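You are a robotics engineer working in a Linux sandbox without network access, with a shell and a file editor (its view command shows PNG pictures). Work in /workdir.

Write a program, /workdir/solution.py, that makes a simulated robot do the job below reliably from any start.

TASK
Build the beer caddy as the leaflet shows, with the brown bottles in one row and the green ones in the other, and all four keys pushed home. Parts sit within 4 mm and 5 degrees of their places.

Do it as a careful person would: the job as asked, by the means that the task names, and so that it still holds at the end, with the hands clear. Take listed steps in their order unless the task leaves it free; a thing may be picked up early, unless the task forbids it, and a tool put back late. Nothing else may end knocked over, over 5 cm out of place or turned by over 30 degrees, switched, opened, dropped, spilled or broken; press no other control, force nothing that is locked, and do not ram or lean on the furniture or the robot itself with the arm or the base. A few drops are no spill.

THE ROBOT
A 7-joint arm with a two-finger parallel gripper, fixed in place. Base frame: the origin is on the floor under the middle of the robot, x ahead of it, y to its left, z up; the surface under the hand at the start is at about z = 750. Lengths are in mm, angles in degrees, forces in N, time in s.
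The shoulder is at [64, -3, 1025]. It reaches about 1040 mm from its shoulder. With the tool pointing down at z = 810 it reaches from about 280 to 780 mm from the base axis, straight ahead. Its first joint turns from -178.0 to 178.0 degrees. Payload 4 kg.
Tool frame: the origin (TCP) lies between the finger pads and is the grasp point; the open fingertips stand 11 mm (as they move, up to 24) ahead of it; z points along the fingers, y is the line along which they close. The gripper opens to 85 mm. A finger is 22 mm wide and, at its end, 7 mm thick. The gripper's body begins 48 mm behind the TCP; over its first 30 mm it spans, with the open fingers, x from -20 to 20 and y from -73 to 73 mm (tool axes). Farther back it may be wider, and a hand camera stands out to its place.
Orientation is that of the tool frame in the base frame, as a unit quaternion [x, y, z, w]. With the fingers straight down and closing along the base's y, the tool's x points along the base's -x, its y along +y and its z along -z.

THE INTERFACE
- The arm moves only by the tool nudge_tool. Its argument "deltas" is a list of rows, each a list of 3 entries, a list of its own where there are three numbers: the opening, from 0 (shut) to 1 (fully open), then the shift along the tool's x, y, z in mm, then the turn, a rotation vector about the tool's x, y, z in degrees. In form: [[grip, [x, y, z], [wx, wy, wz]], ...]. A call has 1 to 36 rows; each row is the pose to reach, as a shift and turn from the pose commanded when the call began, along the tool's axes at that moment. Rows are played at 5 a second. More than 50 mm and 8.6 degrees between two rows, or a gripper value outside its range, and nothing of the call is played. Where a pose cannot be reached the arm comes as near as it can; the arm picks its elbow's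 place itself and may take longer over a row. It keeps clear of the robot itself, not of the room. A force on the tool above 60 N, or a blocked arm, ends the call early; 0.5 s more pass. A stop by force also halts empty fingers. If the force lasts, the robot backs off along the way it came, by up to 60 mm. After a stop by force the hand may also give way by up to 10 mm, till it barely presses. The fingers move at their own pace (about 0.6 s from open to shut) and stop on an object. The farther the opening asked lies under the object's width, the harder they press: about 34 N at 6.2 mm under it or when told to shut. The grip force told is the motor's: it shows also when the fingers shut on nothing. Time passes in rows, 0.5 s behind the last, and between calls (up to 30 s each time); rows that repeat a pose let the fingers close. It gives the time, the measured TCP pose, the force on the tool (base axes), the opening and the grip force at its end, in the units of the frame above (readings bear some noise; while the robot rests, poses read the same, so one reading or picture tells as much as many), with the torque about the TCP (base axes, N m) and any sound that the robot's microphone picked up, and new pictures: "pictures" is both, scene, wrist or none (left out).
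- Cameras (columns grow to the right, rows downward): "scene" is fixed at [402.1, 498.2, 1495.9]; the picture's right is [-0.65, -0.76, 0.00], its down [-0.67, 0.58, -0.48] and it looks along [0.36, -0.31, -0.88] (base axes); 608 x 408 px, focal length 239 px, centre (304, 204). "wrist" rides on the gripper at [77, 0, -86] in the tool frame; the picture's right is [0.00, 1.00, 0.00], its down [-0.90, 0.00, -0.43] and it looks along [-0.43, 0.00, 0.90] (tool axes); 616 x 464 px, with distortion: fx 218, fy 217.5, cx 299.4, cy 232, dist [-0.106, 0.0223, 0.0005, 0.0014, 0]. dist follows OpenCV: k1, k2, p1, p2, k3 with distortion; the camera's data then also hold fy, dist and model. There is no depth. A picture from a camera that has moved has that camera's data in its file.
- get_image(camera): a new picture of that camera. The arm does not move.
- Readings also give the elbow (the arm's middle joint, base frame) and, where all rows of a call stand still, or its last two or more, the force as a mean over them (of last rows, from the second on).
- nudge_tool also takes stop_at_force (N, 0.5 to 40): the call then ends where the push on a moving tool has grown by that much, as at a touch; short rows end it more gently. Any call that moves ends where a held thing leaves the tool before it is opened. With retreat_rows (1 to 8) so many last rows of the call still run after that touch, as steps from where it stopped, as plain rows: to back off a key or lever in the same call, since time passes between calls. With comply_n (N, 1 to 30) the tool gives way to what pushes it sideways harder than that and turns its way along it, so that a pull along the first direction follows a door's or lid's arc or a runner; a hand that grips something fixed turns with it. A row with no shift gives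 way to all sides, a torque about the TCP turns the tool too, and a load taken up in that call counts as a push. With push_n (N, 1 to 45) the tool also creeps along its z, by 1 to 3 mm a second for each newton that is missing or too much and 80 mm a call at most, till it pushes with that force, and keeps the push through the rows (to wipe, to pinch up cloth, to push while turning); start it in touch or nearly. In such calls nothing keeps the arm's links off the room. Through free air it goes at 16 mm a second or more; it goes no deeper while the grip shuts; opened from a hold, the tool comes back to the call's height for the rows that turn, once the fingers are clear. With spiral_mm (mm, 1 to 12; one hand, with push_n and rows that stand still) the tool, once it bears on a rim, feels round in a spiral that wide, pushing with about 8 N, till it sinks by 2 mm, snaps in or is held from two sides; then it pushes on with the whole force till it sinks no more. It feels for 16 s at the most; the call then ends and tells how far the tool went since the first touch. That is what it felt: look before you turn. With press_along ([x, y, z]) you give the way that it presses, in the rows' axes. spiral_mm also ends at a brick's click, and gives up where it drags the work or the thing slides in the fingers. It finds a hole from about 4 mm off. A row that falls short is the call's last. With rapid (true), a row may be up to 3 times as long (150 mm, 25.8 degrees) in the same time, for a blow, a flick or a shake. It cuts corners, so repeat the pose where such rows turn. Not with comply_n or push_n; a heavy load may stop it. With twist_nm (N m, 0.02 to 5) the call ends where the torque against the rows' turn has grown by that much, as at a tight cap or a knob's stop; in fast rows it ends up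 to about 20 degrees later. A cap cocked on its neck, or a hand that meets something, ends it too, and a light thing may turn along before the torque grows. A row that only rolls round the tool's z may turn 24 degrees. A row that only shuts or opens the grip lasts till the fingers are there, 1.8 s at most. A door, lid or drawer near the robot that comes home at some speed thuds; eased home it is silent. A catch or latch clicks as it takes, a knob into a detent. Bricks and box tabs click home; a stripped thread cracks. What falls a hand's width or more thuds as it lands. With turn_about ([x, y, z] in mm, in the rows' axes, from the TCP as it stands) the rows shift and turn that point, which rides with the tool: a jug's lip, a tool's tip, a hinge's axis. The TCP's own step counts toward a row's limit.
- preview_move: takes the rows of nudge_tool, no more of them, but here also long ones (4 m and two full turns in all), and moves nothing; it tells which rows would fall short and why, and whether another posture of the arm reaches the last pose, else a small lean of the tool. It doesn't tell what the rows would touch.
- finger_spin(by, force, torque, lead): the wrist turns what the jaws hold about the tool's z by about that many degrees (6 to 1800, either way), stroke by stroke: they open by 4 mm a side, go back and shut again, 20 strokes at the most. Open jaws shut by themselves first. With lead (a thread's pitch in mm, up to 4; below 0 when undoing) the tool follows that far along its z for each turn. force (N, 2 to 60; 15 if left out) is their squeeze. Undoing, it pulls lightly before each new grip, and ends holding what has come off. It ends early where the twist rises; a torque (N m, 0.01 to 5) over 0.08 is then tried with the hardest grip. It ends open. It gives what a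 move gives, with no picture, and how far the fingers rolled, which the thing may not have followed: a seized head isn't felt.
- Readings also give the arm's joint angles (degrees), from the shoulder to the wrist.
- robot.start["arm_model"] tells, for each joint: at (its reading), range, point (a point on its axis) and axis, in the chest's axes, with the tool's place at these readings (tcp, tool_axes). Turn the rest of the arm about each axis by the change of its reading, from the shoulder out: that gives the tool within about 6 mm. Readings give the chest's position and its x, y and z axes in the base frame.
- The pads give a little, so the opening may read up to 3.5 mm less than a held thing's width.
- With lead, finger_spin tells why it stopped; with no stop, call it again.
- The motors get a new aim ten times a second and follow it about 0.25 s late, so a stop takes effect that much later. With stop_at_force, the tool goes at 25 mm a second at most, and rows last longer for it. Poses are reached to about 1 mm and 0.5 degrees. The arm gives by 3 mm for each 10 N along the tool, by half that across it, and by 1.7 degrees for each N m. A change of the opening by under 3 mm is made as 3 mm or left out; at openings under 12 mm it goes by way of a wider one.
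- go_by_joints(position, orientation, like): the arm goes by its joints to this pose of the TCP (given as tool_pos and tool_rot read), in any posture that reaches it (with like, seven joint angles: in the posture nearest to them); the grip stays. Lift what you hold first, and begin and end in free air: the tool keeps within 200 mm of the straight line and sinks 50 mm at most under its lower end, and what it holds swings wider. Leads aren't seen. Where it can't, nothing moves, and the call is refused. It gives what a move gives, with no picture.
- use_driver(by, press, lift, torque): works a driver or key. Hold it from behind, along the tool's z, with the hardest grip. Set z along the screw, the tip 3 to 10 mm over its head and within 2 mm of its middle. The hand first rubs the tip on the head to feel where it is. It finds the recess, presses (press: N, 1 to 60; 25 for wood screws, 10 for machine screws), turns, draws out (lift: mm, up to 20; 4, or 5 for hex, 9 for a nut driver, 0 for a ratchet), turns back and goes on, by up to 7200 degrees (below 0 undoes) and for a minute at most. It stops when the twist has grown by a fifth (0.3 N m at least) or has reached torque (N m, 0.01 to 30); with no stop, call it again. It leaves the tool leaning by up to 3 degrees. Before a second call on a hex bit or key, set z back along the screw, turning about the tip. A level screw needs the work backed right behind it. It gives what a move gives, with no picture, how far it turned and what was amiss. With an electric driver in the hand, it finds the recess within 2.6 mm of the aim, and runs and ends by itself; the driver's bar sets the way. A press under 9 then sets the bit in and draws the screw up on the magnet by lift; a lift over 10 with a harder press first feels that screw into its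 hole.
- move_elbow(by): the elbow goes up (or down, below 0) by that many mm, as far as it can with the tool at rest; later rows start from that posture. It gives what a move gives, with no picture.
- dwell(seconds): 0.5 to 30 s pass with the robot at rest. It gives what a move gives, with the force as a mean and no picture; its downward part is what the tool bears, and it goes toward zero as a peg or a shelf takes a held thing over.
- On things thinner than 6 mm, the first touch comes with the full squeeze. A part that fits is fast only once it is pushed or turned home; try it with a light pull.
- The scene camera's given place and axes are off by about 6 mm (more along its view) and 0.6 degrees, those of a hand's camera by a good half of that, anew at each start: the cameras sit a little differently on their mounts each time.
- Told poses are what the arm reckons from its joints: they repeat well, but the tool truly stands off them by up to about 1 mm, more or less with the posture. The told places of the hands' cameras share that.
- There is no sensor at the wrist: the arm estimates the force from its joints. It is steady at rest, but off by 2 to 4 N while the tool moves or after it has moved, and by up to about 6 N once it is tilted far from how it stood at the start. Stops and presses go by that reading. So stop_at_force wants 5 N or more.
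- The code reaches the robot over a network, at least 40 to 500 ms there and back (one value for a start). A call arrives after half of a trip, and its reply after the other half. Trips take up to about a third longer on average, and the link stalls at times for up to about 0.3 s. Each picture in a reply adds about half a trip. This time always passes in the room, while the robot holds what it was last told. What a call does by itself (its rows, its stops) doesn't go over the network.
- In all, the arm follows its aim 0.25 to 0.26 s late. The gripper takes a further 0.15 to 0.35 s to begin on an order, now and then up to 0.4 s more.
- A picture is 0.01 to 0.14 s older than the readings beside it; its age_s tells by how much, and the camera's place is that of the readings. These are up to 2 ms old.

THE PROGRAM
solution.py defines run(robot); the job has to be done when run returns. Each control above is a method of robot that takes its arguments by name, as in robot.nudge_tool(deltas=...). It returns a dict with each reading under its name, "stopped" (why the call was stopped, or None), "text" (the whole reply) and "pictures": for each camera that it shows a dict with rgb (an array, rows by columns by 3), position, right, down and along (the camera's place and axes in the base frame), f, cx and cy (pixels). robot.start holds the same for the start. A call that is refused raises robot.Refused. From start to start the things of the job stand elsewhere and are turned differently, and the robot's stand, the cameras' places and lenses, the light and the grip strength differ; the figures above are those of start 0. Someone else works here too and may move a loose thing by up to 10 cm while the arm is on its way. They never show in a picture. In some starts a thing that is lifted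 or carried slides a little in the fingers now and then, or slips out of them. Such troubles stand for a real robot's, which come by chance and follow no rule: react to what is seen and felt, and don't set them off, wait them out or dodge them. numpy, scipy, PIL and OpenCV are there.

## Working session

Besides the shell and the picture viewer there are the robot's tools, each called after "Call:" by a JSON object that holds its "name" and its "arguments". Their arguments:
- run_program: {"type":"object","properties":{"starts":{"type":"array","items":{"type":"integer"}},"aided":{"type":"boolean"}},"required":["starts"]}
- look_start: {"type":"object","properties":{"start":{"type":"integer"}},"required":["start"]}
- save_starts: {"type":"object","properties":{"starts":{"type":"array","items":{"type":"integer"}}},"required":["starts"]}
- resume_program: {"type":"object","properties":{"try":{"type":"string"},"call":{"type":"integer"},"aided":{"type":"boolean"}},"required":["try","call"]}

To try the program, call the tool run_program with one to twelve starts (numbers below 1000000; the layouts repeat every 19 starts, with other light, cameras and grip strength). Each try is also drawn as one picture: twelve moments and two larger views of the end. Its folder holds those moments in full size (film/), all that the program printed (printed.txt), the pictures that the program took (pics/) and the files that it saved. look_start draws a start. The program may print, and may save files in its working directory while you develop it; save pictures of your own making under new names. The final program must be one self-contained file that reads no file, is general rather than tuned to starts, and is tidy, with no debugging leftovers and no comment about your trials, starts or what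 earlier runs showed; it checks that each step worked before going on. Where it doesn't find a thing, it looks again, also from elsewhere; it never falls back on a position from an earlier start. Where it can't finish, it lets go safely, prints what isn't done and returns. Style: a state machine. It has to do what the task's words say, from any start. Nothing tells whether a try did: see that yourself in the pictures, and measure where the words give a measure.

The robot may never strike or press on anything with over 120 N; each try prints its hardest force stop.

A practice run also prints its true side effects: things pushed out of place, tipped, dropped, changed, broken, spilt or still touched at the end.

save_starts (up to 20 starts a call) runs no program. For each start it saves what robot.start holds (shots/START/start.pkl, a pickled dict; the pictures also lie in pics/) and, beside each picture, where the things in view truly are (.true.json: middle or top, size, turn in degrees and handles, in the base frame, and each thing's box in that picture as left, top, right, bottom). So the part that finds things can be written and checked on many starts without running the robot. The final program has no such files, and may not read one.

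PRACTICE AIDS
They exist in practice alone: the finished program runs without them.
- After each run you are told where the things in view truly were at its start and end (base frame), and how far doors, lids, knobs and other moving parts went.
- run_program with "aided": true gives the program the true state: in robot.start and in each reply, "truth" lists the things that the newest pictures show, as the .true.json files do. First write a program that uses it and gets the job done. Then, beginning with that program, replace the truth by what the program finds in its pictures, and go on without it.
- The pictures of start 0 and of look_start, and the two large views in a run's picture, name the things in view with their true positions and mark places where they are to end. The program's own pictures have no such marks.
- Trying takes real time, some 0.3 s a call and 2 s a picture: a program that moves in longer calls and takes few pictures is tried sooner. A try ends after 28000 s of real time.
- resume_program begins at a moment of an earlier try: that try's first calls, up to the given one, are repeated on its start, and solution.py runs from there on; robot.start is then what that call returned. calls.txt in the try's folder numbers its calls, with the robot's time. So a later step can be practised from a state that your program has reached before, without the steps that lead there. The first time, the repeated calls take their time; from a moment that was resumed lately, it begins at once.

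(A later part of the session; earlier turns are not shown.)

```bash
cd /workdir && cat src/g_plan.py; cat dbg.py
```

```text
# ---------------------------------------------------------------- planning

STANDOFF = 50.0
LIFT = 45.0
FAR = 30.0
EYE = (77.0, 0.0, -86.0)


class Space:
    """The table and a list of bodies, to keep things clear of."""

    def __init__(self, bodies):
        self.bodies = [(shape, inv(T)) for shape, T in bodies]
        corners = [carry(T, shape.corners) for shape, T in bodies]
        self.low = np.array([c.min(0) for c in corners]).reshape(-1, 3)
        self.high = np.array([c.max(0) for c in corners]).reshape(-1, 3)

    def clearance(self, points, enough=FAR, table=True):
        """The least distance of the points from anything, up to `enough`."""
        low, high = points.min(0), points.max(0)
        least = min(enough, low[2] - TABLE) if table else enough
        for index in np.flatnonzero(np.all((self.low < high + least) & (self.high > low - least), 1)):
            shape, back = self.bodies[index]
            local = carry(back, points)
            near = np.all((local > shape.low - least) & (local < shape.high + least), 1)
            if near.any():
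                least = min(least, shape.distance(local[near]).min())
            if least < 0:
                break
        return least

    def hand_clearance(self, poses, opening, enough=FAR, least=0.0):
        """The hand's and the forearm's clearance along some poses; the search ends once it is under `least`."""
        for T in poses:
            enough = self.clearance(carry(T, hand_points(opening)), enough)
            if enough >= least and T[2, 3] - HAND_LENGTH * T[2, 2] < TABLE + 380:
                forearm = np.linspace(T[:3, 3] - HAND_LENGTH * T[:3, 2], posture(T)[2], 8)[:6]
                enough = self.clearance(forearm, enough + 75) - 75
            if enough < least:
                break
        return enough


class Step:
    """A part's way to where it is let go: in the caddy's frame if that is a seat, else in the base frame.

    The robot takes a look at way[-3], and the last leg is straight. `entries` are the distances from the way's end
    at which the part has to slip into something.
    """

    def __init__(self, kind, title, way, entries=(), seat=None):
        self.kind, self.title, self.way, self.entries, self.seat = kind, title, way, entries, seat
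        self.along = (way[-1] - way[-2])[:3, 3] / norm((way[-1] - way[-2])[:3, 3])

    def placed(self, caddy, sway=0.0):
        return self.way if self.seat is None else [caddy @ swayed(self.seat, sway) @ inv(self.seat) @ T for T in self.way]


def rest_step(kind, pose):
    return Step(kind, "set down the " + kind.name, [raised(pose, dz) for dz in (45, 18, 6, 0)])


def return_step(kind, pose):
    """Takes a part back to where it came from, which may be a slot."""
    return Step(kind, "put back the " + kind.name, [raised(pose, dz) for dz in (60, 34, 28, 0)], [22, 14])


def leaflet_jobs():
    """The jobs in the leaflet's order. Each is a list of alternative steps, of which one has to be done."""
    def seated(kind, title, way, entries):
        return Step(kind, title, way, entries, way[-1])

    def end(spin):
        way = [turn(z=spin) @ flat(x, 0, z, 90) for x, z in ((168, 62), (152, 12), (147, 0), (102, 0))]
        return [seated(end_kind, "end", way, [40])]

    def key(title, spin, z):
        seat = turn(z=spin) @ shift(115.4, 0, z - 22)
        return [seated(key_kind, title, [seat @ shift(x, 0, z) for x, z in ((22, 55), (3, 30), (0, 25), (0, 0))], [22])]

    def side(sign):
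        way = [shift(0, sign * y, z) for y, z in ((90, 150), (67.5, 124), (67.5, 119), (67.5, 35))]
        return [seated(side_kind, "side", way, [80, 40])]

    def short(x):
        """It leans away from the end and is let go a little early, which keeps the knuckles off the end."""
        leaning = shift(x, 0, 78) @ turn(y=-2.4 * np.sign(x)) @ shift(z=-78)
        way = [flat(0.3 * x, 0, z, 90) for z in (215, 135)] + [leaning @ flat(0, 0, z, 90) for z in (124, 119, 36)]
        return [Step(short_kind, "short divider", way, [79, 20], flat(x, 0, 26, 90))]

    def bottle(kind, x, y):
        way = [shift(0.5 * x, 1.3 * y, z) for z in (240, 135)] + [shift(x, y, z) for z in (124, 119, 26)]
        return [seated(kind, kind.name, way, [89, 60])]

    long_way = [flat(0, 0, 285, 20), flat(0, 0, 50, 20), shift(z=36), shift(z=30), shift(z=21)]
    handle_way = [shift(275, 0, 250), shift(254, 0, 238.1), shift(248, 0, 238.1), shift(0, 0, 238.1)]
    return ([end(0), end(180), key("floor key", 0, 26), key("floor key", 180, 26), side(1), side(-1),
             [seated(long_kind, "long divider", long_way, [5])], short(32.2), short(-32.2)]
            + [bottle(kind, x, y) for kind, y in zip(BOTTLES, (33, -33)) for x in (65.6, -65.6, 0)]
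            + [[seated(handle_kind, "handle", [turn(z=spin) @ T for T in handle_way], [244, 40]) for spin in (0, 180)],
               key("handle key", 0, 254), key("handle key", 180, 254)])


def strain(poses, room, clearance, wanted):
    """What speaks against working at these tool poses."""
    lean = np.degrees(np.arccos(-poses[0][2, 2]))
    return (lean / 40) ** 2 + 3 * ramp(room, 35, 0) ** 2 + 4 * ramp(clearance, wanted, 1) ** 2


def nearest_first(pose, grasp, spins):
    """The symmetries under which the arm reaches a part, those with the most upright and relaxed hand first."""
    offers = []
    for spin in spins:
        T = pose @ spin @ grasp.hold
        room = reach_room([T]) if T[2, 2] < 0.05 else -1
        if room > 2:
            offers.append((strain([T], room, FAR, 9), spin))
    return sorted(offers, key=lambda offer: offer[0])


def best_hold(kind, way, grasp, space, spins):
    """The best (cost, symmetry) for holding a part by a grasp along a way, and for the open hand at the way's end."""
    best = np.inf, None
    tight = 1.5 if kind in (key_kind, short_kind) else 2.5
    for bound, spin in nearest_first(way[-1], grasp, spins):
        if bound >= best[0]:
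            break
        held = [T @ spin @ grasp.hold for T in reversed(way)]
        away = [held[0] @ shift(z=-back) for back in np.linspace(0, STANDOFF, 5)]
        clearance = space.hand_clearance(away[:1], grasp.opening, 9, tight)
        room = reach_room(away[:0:-1] + held) if clearance >= tight else -1
        if room > 2:
            clearance = space.hand_clearance(away[1:], grasp.opening, clearance, tight)
            clearance = space.hand_clearance(held, grasp.width, clearance, tight)
            cost = strain(held, room, clearance, 3 * tight)
            if clearance >= tight and cost < best[0]:
                best = cost, spin
    return best


def lift_way(pose):
    """A loose part's way up from where it is, last pose first."""
    return [raised(pose, dz) for dz in (LIFT, 30, 15, 0)]


class Holds:
    """The grasps that work along a way, found as they are asked for. allowed(grasp, symmetry) rules some out."""

    def __init__(self, kind, way, space, allowed):
        self.kind, self.way, self.space, self.allowed, self.known = kind, way, space, allowed, {}

    def __call__(self, grasp):
        if grasp not in self.known:
            spins = [spin for spin in self.kind.symmetries if self.allowed(grasp, spin)]
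            self.known[grasp] = best_hold(self.kind, self.way, grasp, self.space, spins)
        return self.known[grasp]


def shared_grasp(places, bound=np.inf):
    """The cheapest (cost, grasp) that works at all of some places, given as Holds."""
    best = bound, None
    for grasp in sorted(places[0].kind.grasps, key=lambda g: g.cost):
        cost = grasp.cost
        if cost >= best[0]:
            break
        for holds in sorted(places, key=lambda holds: grasp not in holds.known):
            cost += holds(grasp)[0] if cost < best[0] else 0
        if cost < best[0]:
            best = cost, grasp
    return best


def step_holds(step, caddy, space):
    """A key goes in by a firm grasp, with the camera on the outer side, where it sees the hole."""
    def allowed(grasp, spin):
        return step.seat is None or step.kind is not key_kind or (not grasp.rough and carry(spin @ grasp.hold, EYE)[0] > 30)

    return Holds(step.kind, chain(step.placed(caddy), 16), space, allowed)


def on_bare_table(world, points):
    cells = np.round((points[:, :2] - world.chart.low) / world.chart.cell).astype(int)
    return np.all((cells >= 0) & (cells < world.table.shape[::-1])) and world.table[cells[:, 1], cells[:, 0]].all()


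WORK_ZONE = Shape([box((-178, 178), (-92, 92), (0, 270)), box((-295, 295), (-72, 72), (80, 270))])


def within(zone, pose, things, margin=0.0):
    """The things that reach into a shape, or come that near to it."""
    space = Space([(zone, pose)])
    return [t for t in things if space.clearance(carry(t.pose, t.shape.surface), margin + 1, False) < margin]


def choose_site(world, jobs):
    """A place for the caddy at which the awkward steps can be done, with few things in the way."""
    movable = [t for t in world.loose() if t.kind in BOTTLES + (key_kind,)]
    bodies = world.bodies([world.floor] + movable)
    space, offers = Space(bodies), []
    plan = box(np.linspace(-165, 165, 34), np.linspace(-92, 92, 19), [12])
    middle = (carry(world.rack, (0, 66, 0))[1] + carry(world.tray, (0, -80, 0))[1]) / 2
    for x, y, yaw in box(range(370, 621, 25), middle + np.arange(-60, 61, 15), range(0, 180, 10)):
        site = flat(x, y, TABLE, yaw)
        across = abs(wrap(yaw - bearing((x, y)) - 90, 180))
        clearance = space.clearance(carry(site, plan), 30, False) if across < 65 else 0
        if clearance > 5 and on_bare_table(world, carry(site, plan)):
            offers.append((2 * ramp(clearance, 30, 5) ** 2 + (across / 40) ** 2 + ((x - 490) / 120) ** 2
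                           + 2 * len(within(WORK_ZONE, site, movable)), site))
    best, tried = (np.inf, None), 0
    for cost, site in sorted(offers, key=lambda offer: offer[0]):
        for index in (2, 3, 0, 1, 15, 16, 17):
            if cost < best[0]:
                built = [(FLOOR, site)] + [(job[0].kind.shape, site @ job[0].seat) for job in jobs[:index]]
                there = Space((bodies if index < 15 else world.fixtures()) + built)
                cost += min(shared_grasp([step_holds(step, site, there)])[0] for step in jobs[index])
        best = min(best, (cost, site), key=lambda offer: offer[0])
        tried += best[1] is not None
        if tried > 20:
            break
    return best[1]


class Transfer:
    """One move of a part. At both ends the tool's pose is the part's pose, times a symmetry, times the grasp.

    `home` is where the part came from, and `exit` the first shift that frees it.
    """

    def __init__(self, thing, step, grasp, source, target):
        self.thing, self.step, self.grasp = thing, step, grasp
        self.take, self.put = inv(thing.pose) @ source.way[-1] @ source(grasp)[1], target(grasp)[1]
        self.home, self.exit = None, LIFT * UP
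        self.attempts = self.retakes = 0


def free_spots(world, thing, count=14):
    """Roomy places on the bare table, outside the work zone."""
    space = Space(world.bodies([thing]) + [(WORK_ZONE, world.site)])
    radius = 25 + thing.shape.radius / 2
    offers, ring = [], np.vstack([circle(r, z) for r in (0, radius) for z in (5, thing.shape.high[2] / 2)])
    for spot in box(range(280, 781, 25), range(-650, 651, 25), [TABLE]):
        if 330 < norm(spot[:2]) < 770 and on_bare_table(world, spot + ring):
            clearance = space.clearance(spot + ring, 100, False)
            if clearance > 0:
                offers.append((abs(norm(spot[:2]) - 540) / 150 + norm(spot - thing.middle) / 600 - clearance / 40, spot))
    spots = []
    for _, spot in sorted(offers, key=lambda offer: offer[0]):
        if len(spots) < count and all(norm(spot - other) > 65 for other in spots):
            spots.append(spot)
    return spots


def rest_steps(thing, spot):
    """Steps that stand or lay a part down at a spot."""
    kind, steps = thing.kind, []
    rests = [(np.eye(4), 1 if kind in BOTTLES else 180)]
    if tilt_of(thing.pose) > 45 or kind is key_kind:
        rests += [(turn(y=90), 360)] * (kind in BOTTLES or kind is key_kind)
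        rests += [(turn(x=90), 360)] * (kind not in BOTTLES and bool(abs(thing.pose[2, 1]) > 0.5))
    for rest, period in rests:
        corners = carry(rest, kind.shape.corners)
        centred = shift(*-carry(rest, kind.shape.centre)[:2], -corners[:, 2].min()) @ rest
        steps += [rest_step(kind, flat(*spot, bearing(spot) + yaw) @ centred) for yaw in range(0, period, 45)]
    return steps


def squared(thing):
    """The nearest pose in which a leaning part would rest on a face."""
    axis = np.abs(thing.pose[2, :3]).argmax()
    up = thing.pose[:3, axis] * np.sign(thing.pose[2, axis])
    about = np.cross(up, UP)
    pivot = shift(*thing.middle)
    return pivot @ turn(*about / max(norm(about), 1e-9) * np.degrees(np.arccos(min(up[2], 1)))) @ inv(pivot) @ thing.pose


def plan_transfer(world, things, steps, shunned=(), roughly=False):
    """The best move of one of the things along one of the steps; else a move to a stopover on the way there.

    `shunned` lists (thing, grasp) that are not to be tried again. As a last resort, a leaning part is taken roughly,
    as if it rested on a face.
    """
    def first_move(source, goals, stopovers, depth, bound):
        best = bound, None
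        for tried, group in enumerate(stopovers if depth else [goals]):
            for step, target in group:
                cost, grasp = shared_grasp([source, target], best[0])
                if grasp and depth:
                    cost += first_move(target, goals, [group], depth - 1, best[0] - cost)[0]
                if cost < best[0] - 1e-6:
                    best = cost, (step, grasp, source, target)
            if best[1] and tried > 3:
                break
        return best

    def options(thing):
        space, pose = Space(world.bodies([thing])), squared(thing) if roughly else thing.pose

        def targets(ways):
            return [(step, step_holds(step, world.floor.pose, space)) for step in ways
                    if step.seat is not None or space.clearance(carry(step.way[-1], thing.shape.surface), 9, False) > 3]

        source = Holds(thing.kind, lift_way(pose), space,
                       lambda grasp, _: (thing, grasp) not in shunned and grasp.rough >= roughly)
        return source, targets(steps), functools.cache(lambda: [targets(rest_steps(thing, spot))
                                                                for spot in free_spots(world, thing)])

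    known, best = {thing: options(thing) for thing in things}, (np.inf, None)
    for depth in range(3):
        for thing, (source, goals, stopovers) in known.items():
            cost, move = first_move(source, goals, stopovers() if depth else [], depth, best[0])
            if move:
                best = cost, Transfer(thing, *move)
        if best[1]:
            return best[1]
    return None if roughly else plan_transfer(world, things, steps, shunned, True)


def viewpoint(world, arm, thing, earlier, distances, pitches=(0, 25)):
    """A tool pose that shows a thing well, from another side than the earlier views."""
    space, others = Space(world.bodies()), world.bodies([thing])
    points = carry(thing.pose, thing.shape.surface[::len(thing.shape.surface) // 25])
    offers = []
    for heading, distance, pitch in itertools.product(range(0, 360, 30), distances, pitches):
        T = hand_pose(thing.middle, heading, pitch) @ shift(*-carry(arm.camera.place, distance * np.array([0, -0.2, 0.98])))
        if reach_room([T]) > 8 and space.hand_clearance([T], FULL_OPENING, FAR, FAR) >= FAR:
            eye = carry(T, arm.camera.place[:3, 3])
            hidden = np.any([shape.hides(carry(inv(P), eye), carry(inv(P), points)) for shape, P in others], 0).mean()
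            sight = (eye - thing.middle) / distance
            apart = min([1.0] + [norm(sight - (v.eye - thing.middle) / norm(v.eye - thing.middle)) for v in earlier])
            offers.append((6 * hidden + distance / 100 + abs(posture(T)[1] - arm.roll) / 120 - 4 * apart, T))
    return min(offers, key=lambda offer: offer[0])[1] if offers else None


def via_poses(ends, count):
    """Poses for a roadmap: above and behind its ends, and scattered over the way between them."""
    chance = np.random.default_rng(int(100 * np.abs(ends[0]).sum()) + count)
    for T in ends:
        yield from (raised(T, dz) for dz in (30, 65, 105, 145, 185, 230, 280))
        yield from (T @ shift(z=-back) for back in (30, 70))
    for _ in range(count):
        T, other = ends[::chance.choice((1, -1))]
        point = T[:3, 3] + chance.choice((0, 0, 1)) * chance.uniform() * (other[:3, 3] - T[:3, 3])
        wild = chance.uniform()
        point[:2] *= 1 + chance.uniform() * (470 / norm(point[:2]) - 1)
        point += wild * chance.normal(0, 40, 3) + chance.uniform(20, 330) * UP
        upright = hand_pose(point, bearing(T[:3, 1]) - 90 + wild ** 2 * chance.normal(0, 90))
        outward = np.cross(point, UP) / norm(point[:2]) * wild * chance.uniform(0, 35)
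        via = turn(*outward) @ blend(T, upright, [min(1.0, chance.uniform(0, 2))])[0]
        via[:3, 3] = point
        yield via


def roadmap_route(start, roll, goal, clearance, lowest, margin, count):
    """Searches a roadmap of about `count` poses for rows that keep a margin, or what there is of it near the ends.
    High ways are preferred."""
    def wanted(T):
        return min([margin] + [gap - 1.5 + 0.15 * norm(T[:2, 3] - end[:2, 3]) for end, gap in gaps])

    def clear(T):
        return clearance(T, wanted(T), wanted(T)) >= wanted(T)

    @functools.cache
    def stretch(i, j):
        for winding in (0, 1, -1):
            if reach_room([nodes[i]] + leg(nodes[i], nodes[j], 40, winding), rolls[i]) >= 0:
                poses = leg(nodes[i], nodes[j], 0.7 * margin, winding, margin / 5)
                if not all(map(clear, poses[2::4] + poses[0::4] + poses[1::2])):
                    return None
                pace = 16 + 24 * ramp(min(map(wanted, poses)), 5, 20)
                return leg(nodes[i], nodes[j], pace, winding, 2 + pace / 7) + [nodes[j]]
        return None

    gaps = [(T, clearance(T, FAR, -np.inf)) for T in (start, goal)]
    nodes = [start, goal] + [T for T in via_poses((start, goal), count) if reach_room([T]) > 4 and clear(T)]
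    rolls = [roll] + [posture(T)[1] for T in nodes[1:]]
    places = np.array([np.r_[T[:2, 3], 1.5 * angle, T[2, 3], 150 * T[:3, 2]] for T, angle in zip(nodes, rolls)])
    heights = np.array([lowest(T) for T in nodes])
    risk = 6 * ramp(np.minimum(heights[:, None], heights), TABLE + 295, TABLE + 50)
    lengths = 40 + norm(places[:, None] - places) + risk * np.maximum(norm(places[:, None, :3] - places[:, :3]) - 60, 0)
    for _ in range(4 * count):
        before, path = csgraph.dijkstra(lengths, indices=0, return_predecessors=True)[1], [1]
        while path[0] > 0:
            path.insert(0, int(before[path[0]]))
        if path[0] < 0:
            break
        blocked = next((pair for pair in zip(path, path[1:]) if stretch(*pair) is None), None)
        if blocked is None:
            return [T for pair in zip(path, path[1:]) for T in stretch(*pair)]
        lengths[blocked] = 0
    return None


def route(start, roll, goal, space, opening, load=None):
    """Rows from one tool pose to another that keep the hand, and the points of its load, clear of everything."""
    def clearance(T, enough, least):
        enough = space.hand_clearance([T], opening, enough, least)
        return enough if load is None or enough < least else space.clearance(carry(T, load), enough)

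    def lowest(T):
        return carry(T, hand_points(opening) if load is None else load)[:, 2].min()

    efforts = [(40, 50)] * (load is not None) + [(22, 60), (14, 120), (7, 200)]
    tries = (roadmap_route(start, roll, goal, clearance, lowest, *effort) for effort in efforts)
    return next(filter(None, tries), None)


# ================= dev only
import pickle as _pk, time as _time, os as _os, traceback as _tb, io as _io
np.set_printoptions(precision=1, suppress=True, linewidth=200)
RESUME = None
STOP = None
_G = globals()
_LOG = []
def _registry():
    reg = {}
    for n, v in list(_G.items()):
        if isinstance(v, (Shape, Kind)) or (isinstance(v, type) and v.__module__ == Job.__module__): reg[n] = v
        if isinstance(v, Kind):
            for i, g in enumerate(v.grasps): reg['%s#%d' % (n, i)] = g
    return reg
_REG = _registry(); _IDS = {id(v): n for n, v in _REG.items()}
class _P(_pk.Pickler):
    def persistent_id(self, o):
        if isinstance(o, _Robot): return 'robot'
        if isinstance(o, View): return 'none'
        return _IDS.get(id(o))
class _U(_pk.Unpickler):
    def persistent_load(self, n): return _R[0] if n == 'robot' else None if n == 'none' else _REG[n]
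_R = [None]; _J = [None]; _SEEN = set()
class _Robot:
    def __init__(s, r, n=0): s.r, s.n, s.start, s.Refused, s.truth, s.t = r, n, r.start, r.Refused, None, 0
    def __getattr__(s, name):
        f = getattr(s.r, name)
        def call(**k):
            out = f(**k); s.n += 1; s.t = out.get('time', s.t)
            if 'truth' in out and name == 'get_image': s.truth = out['truth']
            if name == 'move_elbow': _F.write('   #%d rows elbow %.0f p %s q %s\n' % (s.n, k['by'], np.array(out['tool_pos']), np.round(out['joint angles']).astype(int)))
            if name == 'nudge_tool':
                extra = {a: b for a, b in out.items() if not a.startswith('joints allow') and a not in ('mean force', 'stopped', 'text', 'time', 'tool_pos', 'tool_rot', 'ft_force', 'ft_torque', 'gripper_width', 'finger_force', 'joint angles', 'elbow', 'chest position', 'chest axes', 'pictures', 'truth')}
                _F.write('   #%d rows %d sf %s p %s F %s w %.1f q %s\n' % (s.n, len(k['deltas']), k.get('stop_at_force'), np.array(out['tool_pos']), np.array(out['ft_force']), out['gripper_width'], np.round(out['joint angles']).astype(int)))
                if out['stopped'] or extra: _say('   #%d STOP' % s.n, (out['stopped'] or '')[:60], {a: b for a, b in extra.items() if a not in (out['stopped'] or '')} or '', np.array(out['ft_force']))
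            return out
        return call
_F = open('detail.txt', 'w', buffering=1)
def _say(*a):
    _F.write(' '.join(map(str, a)) + '\n')
def _truth(kind, pose):
    tr = _R[0].truth
    if not tr: return ''
    tr = tr['things'] if isinstance(tr, dict) else tr
    c = carry(pose, kind.shape.centre); word = {'brown bottle': 'amber', 'green bottle': 'bottle'}.get(kind.name, kind.name)
    m = [t for t in tr if word in t['name'] and 'centre' in t]
    if not m: return 'T?'
    t = min(m, key=lambda t: norm(t['centre'] - c))
    if kind in BOTTLES and norm(t['centre'] - c) > 45: return 'T?'
    return 'T-est %s yaw %s tilt %s/%.1f' % ((t['centre'] - c) @ pose[:3, :3], '-' if kind in BOTTLES else '%.1f' % wrap(t['yaw'] - yaw_of(pose), 90), t['tilt'], tilt_of(pose))
_view0 = Arm.view
def _view(self):
    v = _view0(self); v.n = _R[0].n; job = _J[0]; tr = _R[0].truth
    if tr and job and job.world.site is not None:
        mine = [carry(v.tool @ job.held if job.held is not None and t is job.transfer.thing else t.pose, t.shape.centre) for t in job.world.things]
        for t in (tr['things'] if isinstance(tr, dict) else tr):
            if 'centre' in t and any(k in t['name'] for k in ('caddy', 'divider', 'key', 'ale bottle')) and norm(np.array(mine) - t['centre']).min() > 4 and (t['name'], tuple(t['centre'])) not in _SEEN:
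                _SEEN.add((t['name'], tuple(t['centre']))); _say('   UNEXPECTED', t['name'], t['centre'], 'yaw', t['yaw'], 'tilt', t['tilt'], 'off %.0f' % norm(np.array(mine) - t['centre']).min())
    return v
Arm.view = _view
def _rec(name, views, things):
    _LOG.append(dict(name=name, views=[(v.n, v.tool, v.opening) for v in views], told=[v.told[:3,3] for v in views], mount=views[0].camera.mount, gains=views[0].camera.gains, things=[(_IDS[id(s)], T) for s, T in things]))
    return '[%d] %s pic %s' % (len(_LOG) - 1, name, views[-1].n)
def _wrap(name, report):
    f = _G[name]
    def g(*a, **k):
        t = _time.process_time(); r = f(*a, **k)
        try: _say('  ', report(r, *a, **k), '(%.1fs)' % (_time.process_time() - t))
        except Exception: _say(_tb.format_exc())
        return r
    _G[name] = g
_wrap('refit', lambda f, views, w, th: '%s %s d %s sh %.2f n %d %s' % (_rec('refit', views, [(th.shape, f.pose)] + w.bodies([th])), th.kind.name, f.values, f.share, f.count, _truth(th.kind, f.pose)))
_wrap('fit_hold', lambda f, v, w, th, held, *a: '%s xzp %s cad %s sh %.2f n %d sup %.2f %s | %s' % (_rec('hold', [v], [(th.shape, v.tool @ f.held)] + [(t.shape, f.caddy @ swayed(t.seat, f.sway)) for t in w.built() if t is not th]), f.values[[0, 2, 4]], f.values[6:11], f.share, f.count, f.support, _truth(th.kind, v.tool @ f.held), _truth(floor_kind, f.caddy).split(' yaw')[0]))
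def _slide(f, v, s, kind, width):
    job = _J[0]; P = v.tool @ (np.eye(4) if f.change is None else f.change) @ job.held
    out = _rec('slide', [v], [(kind.shape, P)]); _LOG[-1].update(points=s.points, ways=s.ways, held=job.held, width=width)
    return '%s %s sh %.2f n %d %s' % (out, 'still' if f.change is None else 'SLID %s' % unscrew(f.change)[[0, 2, 4]], f.share, len(s.points), _truth(kind, P))
_wrap('fit_slide', _slide)
_wrap('find_panel', lambda r, ch, w, th: '%s %s' % (_rec('panel', ch.views, [(th.shape, th.pose if r is None else r)] + w.bodies([th])), None if r is None else (carry(r, th.shape.centre), _truth(th.kind, r))))
_S0 = Sighting.__init__
def _S1(self, v, shape, held, others):
    _S0(self, v, shape, held, others); _rec('sight', [v], [(shape, v.tool @ held)] + others)
Sighting.__init__ = _S1
def _seat(f, w, th):
    seat = swayed(th.seat, w.sway if th.kind is handle_kind else f.sway); pv = shift(*carry(seat, th.shape.centre)); return f.caddy @ pv @ screw(f.values[:6]) @ inv(pv) @ seat
_wrap('fit_seat', lambda f, views, w, th, *a: '%s d %s cad %s sh %.2f n %d err %.2f %s' % (_rec('seat', views, [(th.shape, _seat(f, w, th))] + [(t.shape, f.caddy @ swayed(t.seat, f.sway)) for t in w.built() if t is not th]), f.values[:6], f.values[6:11], f.share, f.count, f.error, _truth(th.kind, _seat(f, w, th))))
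_wrap('fit_key', lambda r, views, w, head: '%s score %.2f at %s z %s %s' % (_rec('key', views, [(KEY, r[1])]), r[0], carry(r[1], KEY.centre), np.round(r[1][2, :3] * 100), _truth(key_kind, r[1])))
_wrap('calibrate', lambda r, views, *a: 'mount %s %s' % (np.round(unscrew(views[0].camera.mount), 2).tolist(), None if r is None else (r[:2, 3], round(yaw_of(r), 2), _truth(floor_kind, r))))
_wrap('choose_site', lambda r, *a: 'site %s' % (None if r is None else (r[:2, 3], round(yaw_of(r))),))
_wrap('plan_transfer', lambda r, *a: 'plan %s' % (None if r is None else '%s: %s at %s tilt %d g%d -> %s' % (r.step.title, r.thing.kind.name, r.thing.middle, tilt_of(r.thing.pose), r.thing.kind.grasps.index(r.grasp), r.step.way[-1][:3, 3])))
_wrap('take_stock', lambda r, ch, w: '%s %s' % (_rec('stock', ch.views, w.bodies()), ['%s %d,%d t%d' % (t.kind.name[:5], *t.middle[:2], tilt_of(t.pose)) for t in w.loose()]))
_touch0 = Job.touch
def _touch(self, *a, **k):
    r = _touch0(self, *a, **k); _say('   touch beyond %.1f' % r); return r
Job.touch = _touch
def _save(job, name):
    _os.makedirs('st', exist_ok=True); ch = job.world.chart
    if ch is not None: keep = ch.maps, ch.grid; ch.maps, ch.grid = {}, None
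    reply = job.arm.reply; job.arm.reply = None
    with open('st/%d_%s.pkl' % (_R[0].n, name), 'wb') as f: _P(f).dump((job, name, _R[0].n))
    job.arm.reply = reply
    if ch is not None: ch.maps, ch.grid = keep
def _state(name):
    f = getattr(Job, name)
    def g(self):
        _J[0] = self
        _say('%s  call %d t %.0f real %.0f job %d' % (name.upper(), _R[0].n, _R[0].t, _time.time() - _T0, self.done))
        if name in ('plan', 'carry', 'align', 'insert', 'recover', 'pick', 'finish', 'check'): _save(self, name)
        if STOP is not None and name == 'plan' and self.done >= STOP: return None
        try: return f(self)
        except Trouble as e: _say('TROUBLE', e); raise
    g.__name__ = name; setattr(Job, name, g)
for _n in 'rise survey calibrate plan inspect pick carry align insert release verify press recover check finish let_go'.split():
    if hasattr(Job, _n): _state(_n)
def run(robot):
    global _T0
    _T0 = _time.time(); _R[0] = _Robot(robot)
    try:
        if RESUME:
            job, name, _R[0].n = _U(_io.BytesIO(__import__('base64').b64decode(RESUME))).load(); job.arm.read(robot.start)
            if job.world.chart is not None: job.world.chart.views = []
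            fresh = Job.__new__(Job); a0 = Arm.__init__; Arm.__init__ = lambda s, r: None; fresh.__init__(None); Arm.__init__ = a0
            for k, v in fresh.__dict__.items(): job.__dict__.setdefault(k, v)
            if name == 'plan' and job.done < 16: job.jobs = fresh.jobs
            for k, v in World().__dict__.items(): job.world.__dict__.setdefault(k, v)
            job.run(getattr(job, name))
        else:
            job = Job(_R[0]); job.run(job.rise)
        print('END job', job.done, 'calls', _R[0].n, 't %.0f real %.0f' % (_R[0].t, _time.time() - _T0))
    except Exception:
        print(_tb.format_exc()[-900:])
    finally:
        _pk.dump(_LOG, open('log.pkl', 'wb'))
```

```bash
cd /workdir && ls; cat d.sh t.sh show.py holds.py; ls runs 2>/dev/null | tail
```

```text
cal.pkl
colours.pkl
d.sh
dbg.py
dev.py
e1.py
e2.py
e3.py
e4.py
e5.py
ed.py
geo.py
holds.py
lib0.py
mk.sh
mkd.sh
mont.py
mount0.npy
pics
rs.sh
runs
shots
show.py
solution.py
src
st.py
start0
sv
t.sh
t1.py
t10.py
t11.py
t12.py
t13.py
t14.py
t15.py
t16.py
t17.py
t18.py
t19.py
t2.py
t20.py
t21.py
t22.py
t23.py
t24.py
t3.py
t4.py
t5.py
t6.py
t7.py
t8.py
t9.py
up.py
v
worlds.pkl
#!/bin/bash
# d.sh RUN [fromcall] [tocall] [v]: compact view of detail.txt
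python3 - "$@" <<'P'
import sys,glob,re
f=glob.glob('/workdir/runs/%s/detail.txt'%(sys.argv[1].replace('.','_start') if '.' in sys.argv[1] else sys.argv[1]+'_*'))[0]; a=[x for x in sys.argv[2:] if x.isdigit()]
lo=int(a[0]) if a else 0; hi=int(a[1]) if len(a)>1 else 10**9; v='v' in sys.argv; n=0; pend=''
for l in open(f):
    m=re.match(r'\s+#(\d+)|[A-Z_]+  call (\d+)',l)
    if m: n=int(m.group(1) or m.group(2))
    if not lo<=n<=hi: continue
    l=re.sub(r' +',' ',l.rstrip()).replace('[ ','[').replace(' ]',']'); l=re.sub(r' \(\d\.\ds\)','',l)
    if l.startswith(' #') and 'STOP' not in l:
        if not v: continue
        if 'q' not in sys.argv: l=l.split(' q [')[0]
    m=re.match(r'([A-Z_]+) call (\d+) t (\d+) real (\d+) job (\d+)',l)
    if m: pend+=('%s@%s(j%s) '%(m.group(1),m.group(2),m.group(5)) if m.group(1)=='PLAN' else '%s@%s '%(m.group(1).lower(),m.group(2))); continue
    print((pend+l)[:260]); pend=''
print(pend)
P
#!/bin/bash
# t.sh RUN : only the troubles of each start of a run
cd /workdir; for d in $(ls -d runs/$1_* | sort -V); do s=${d##*start}; echo "== $1.$s $(tail -1 $d/printed.txt | cut -c1-200)"; ./d.sh $1.$s | awk '/PLAN@/{match($0,/PLAN@[0-9]+\(j[0-9]+\)/); j=substr($0,RSTART,RLENGTH); p=$0; sub(/.*plan /,"",p); shown=0} /TROUBLE|UNEXPECTED|STOP|Traceback|SLID/{if(!shown){print j, substr(p,1,75); shown=1}; print "     " substr($0,1,150)}' | head -${2:-25}; done
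exec(open('/workdir/dev.py').read())
# show.py RUN idx[:view] ... [s=scale] [c=cols] [raw] [full]
run=glob.glob('/workdir/runs/%s'%(sys.argv[1].replace('.','_start') if '.' in sys.argv[1] else sys.argv[1]+'_*'))[0]; L=pickle.load(open(run+'/log.pkl','rb')); opt=dict(a.split('=') for a in sys.argv[2:] if '=' in a); ims=[]
_PICS={}
def logview(r,j,run=run):
    n,tool,op=r['views'][j]; cam=Camera(); cam.mount,cam.gains=r['mount'],r['gains']
    if run not in _PICS: _PICS[run]=[(f[:-5],np.array(json.load(open(f))['position'])) for f in sorted(glob.glob(run+'/pics/*_wrist.json'))]
    eye=carry(tool,NOMINAL[:3,3]); f=min(_PICS[run],key=lambda p:norm(p[1]-(r['told'][j] if 'told' in r else eye)))[0]
    v=loadview(f,cam,op); v.tool=tool; v.file=f; return v
if __name__=='__main__':
  for a in [a for a in sys.argv[2:] if a[0].isdigit()]:
    r=L[int(a.split(':')[0])]; th=[(globals()[n],T) for n,T in r['things'] if n not in('PEDESTAL','LEAFLET')]
    for j in ([int(a.split(':')[1])] if ':' in a else range(len(r['views']))):
        v=logview(r,j); crop=(0,0,616,464)
        if 'full' not in sys.argv:
            P=v.pixels(carry(th[0][1],th[0][0].corners)); pad=int(opt.get('pad',25)); lo=np.clip(P.min(0)-pad,0,(600,450)); hi=np.clip(P.max(0)+pad,16,(616,464)); crop=(*lo,*hi)
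        if 'crop' in opt: crop=eval(opt['crop'])
        if 'raw' in sys.argv or 'both' in sys.argv: ims.append(overlay(v,[],s=int(opt.get('s',2)),crop=crop))
        if 'raw' not in sys.argv: ims.append(overlay(v,th,s=int(opt.get('s',2)),crop=crop))
  tile(ims,int(opt.get('c',3)))
import sys; _a=sys.argv; sys.argv=['x','017.1']; exec(open('show.py').read().split("if __name__")[0]); sys.argv=_a
import re,time
KINDS={k.shape:k for k in (floor_kind,end_kind,side_kind,long_kind,short_kind,handle_kind,key_kind,brown_kind)}
def records(pattern,name='hold'):
    for run in sorted(glob.glob('/workdir/runs/'+pattern)):
        if not os.path.exists(run+'/log.pkl'): continue
        L=pickle.load(open(run+'/log.pkl','rb')); txt=open(run+'/detail.txt').read()
        for i,r in enumerate(L):
            if r['name']!=name or 'told' not in r: continue
            m=re.search(r'\[%d\] %s pic.*?T-est \[(.*?)\] yaw \S+ tilt (\d+)/(\S+)'%(i,name),txt)
            if not m: continue
            th=[(globals()[n],T) for n,T in r['things']]
            x=re.search(r'\[%d\] hold pic \d+ xzp \[(.*?)\]'%i,txt); r['xzp']=np.array(x.group(1).split(),float) if x else None
            yield '%s.%s[%d]'%(run.split('/')[-1][:3],run.split('start')[-1],i),r['things'][0][0],r,run,th,np.array(m.group(1).split(),float),float(m.group(2))
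016_start2
016_start3
017_start0
017_start1
017_start2
017_start3
018_start1
018_start2
018_start4
018_start6
```

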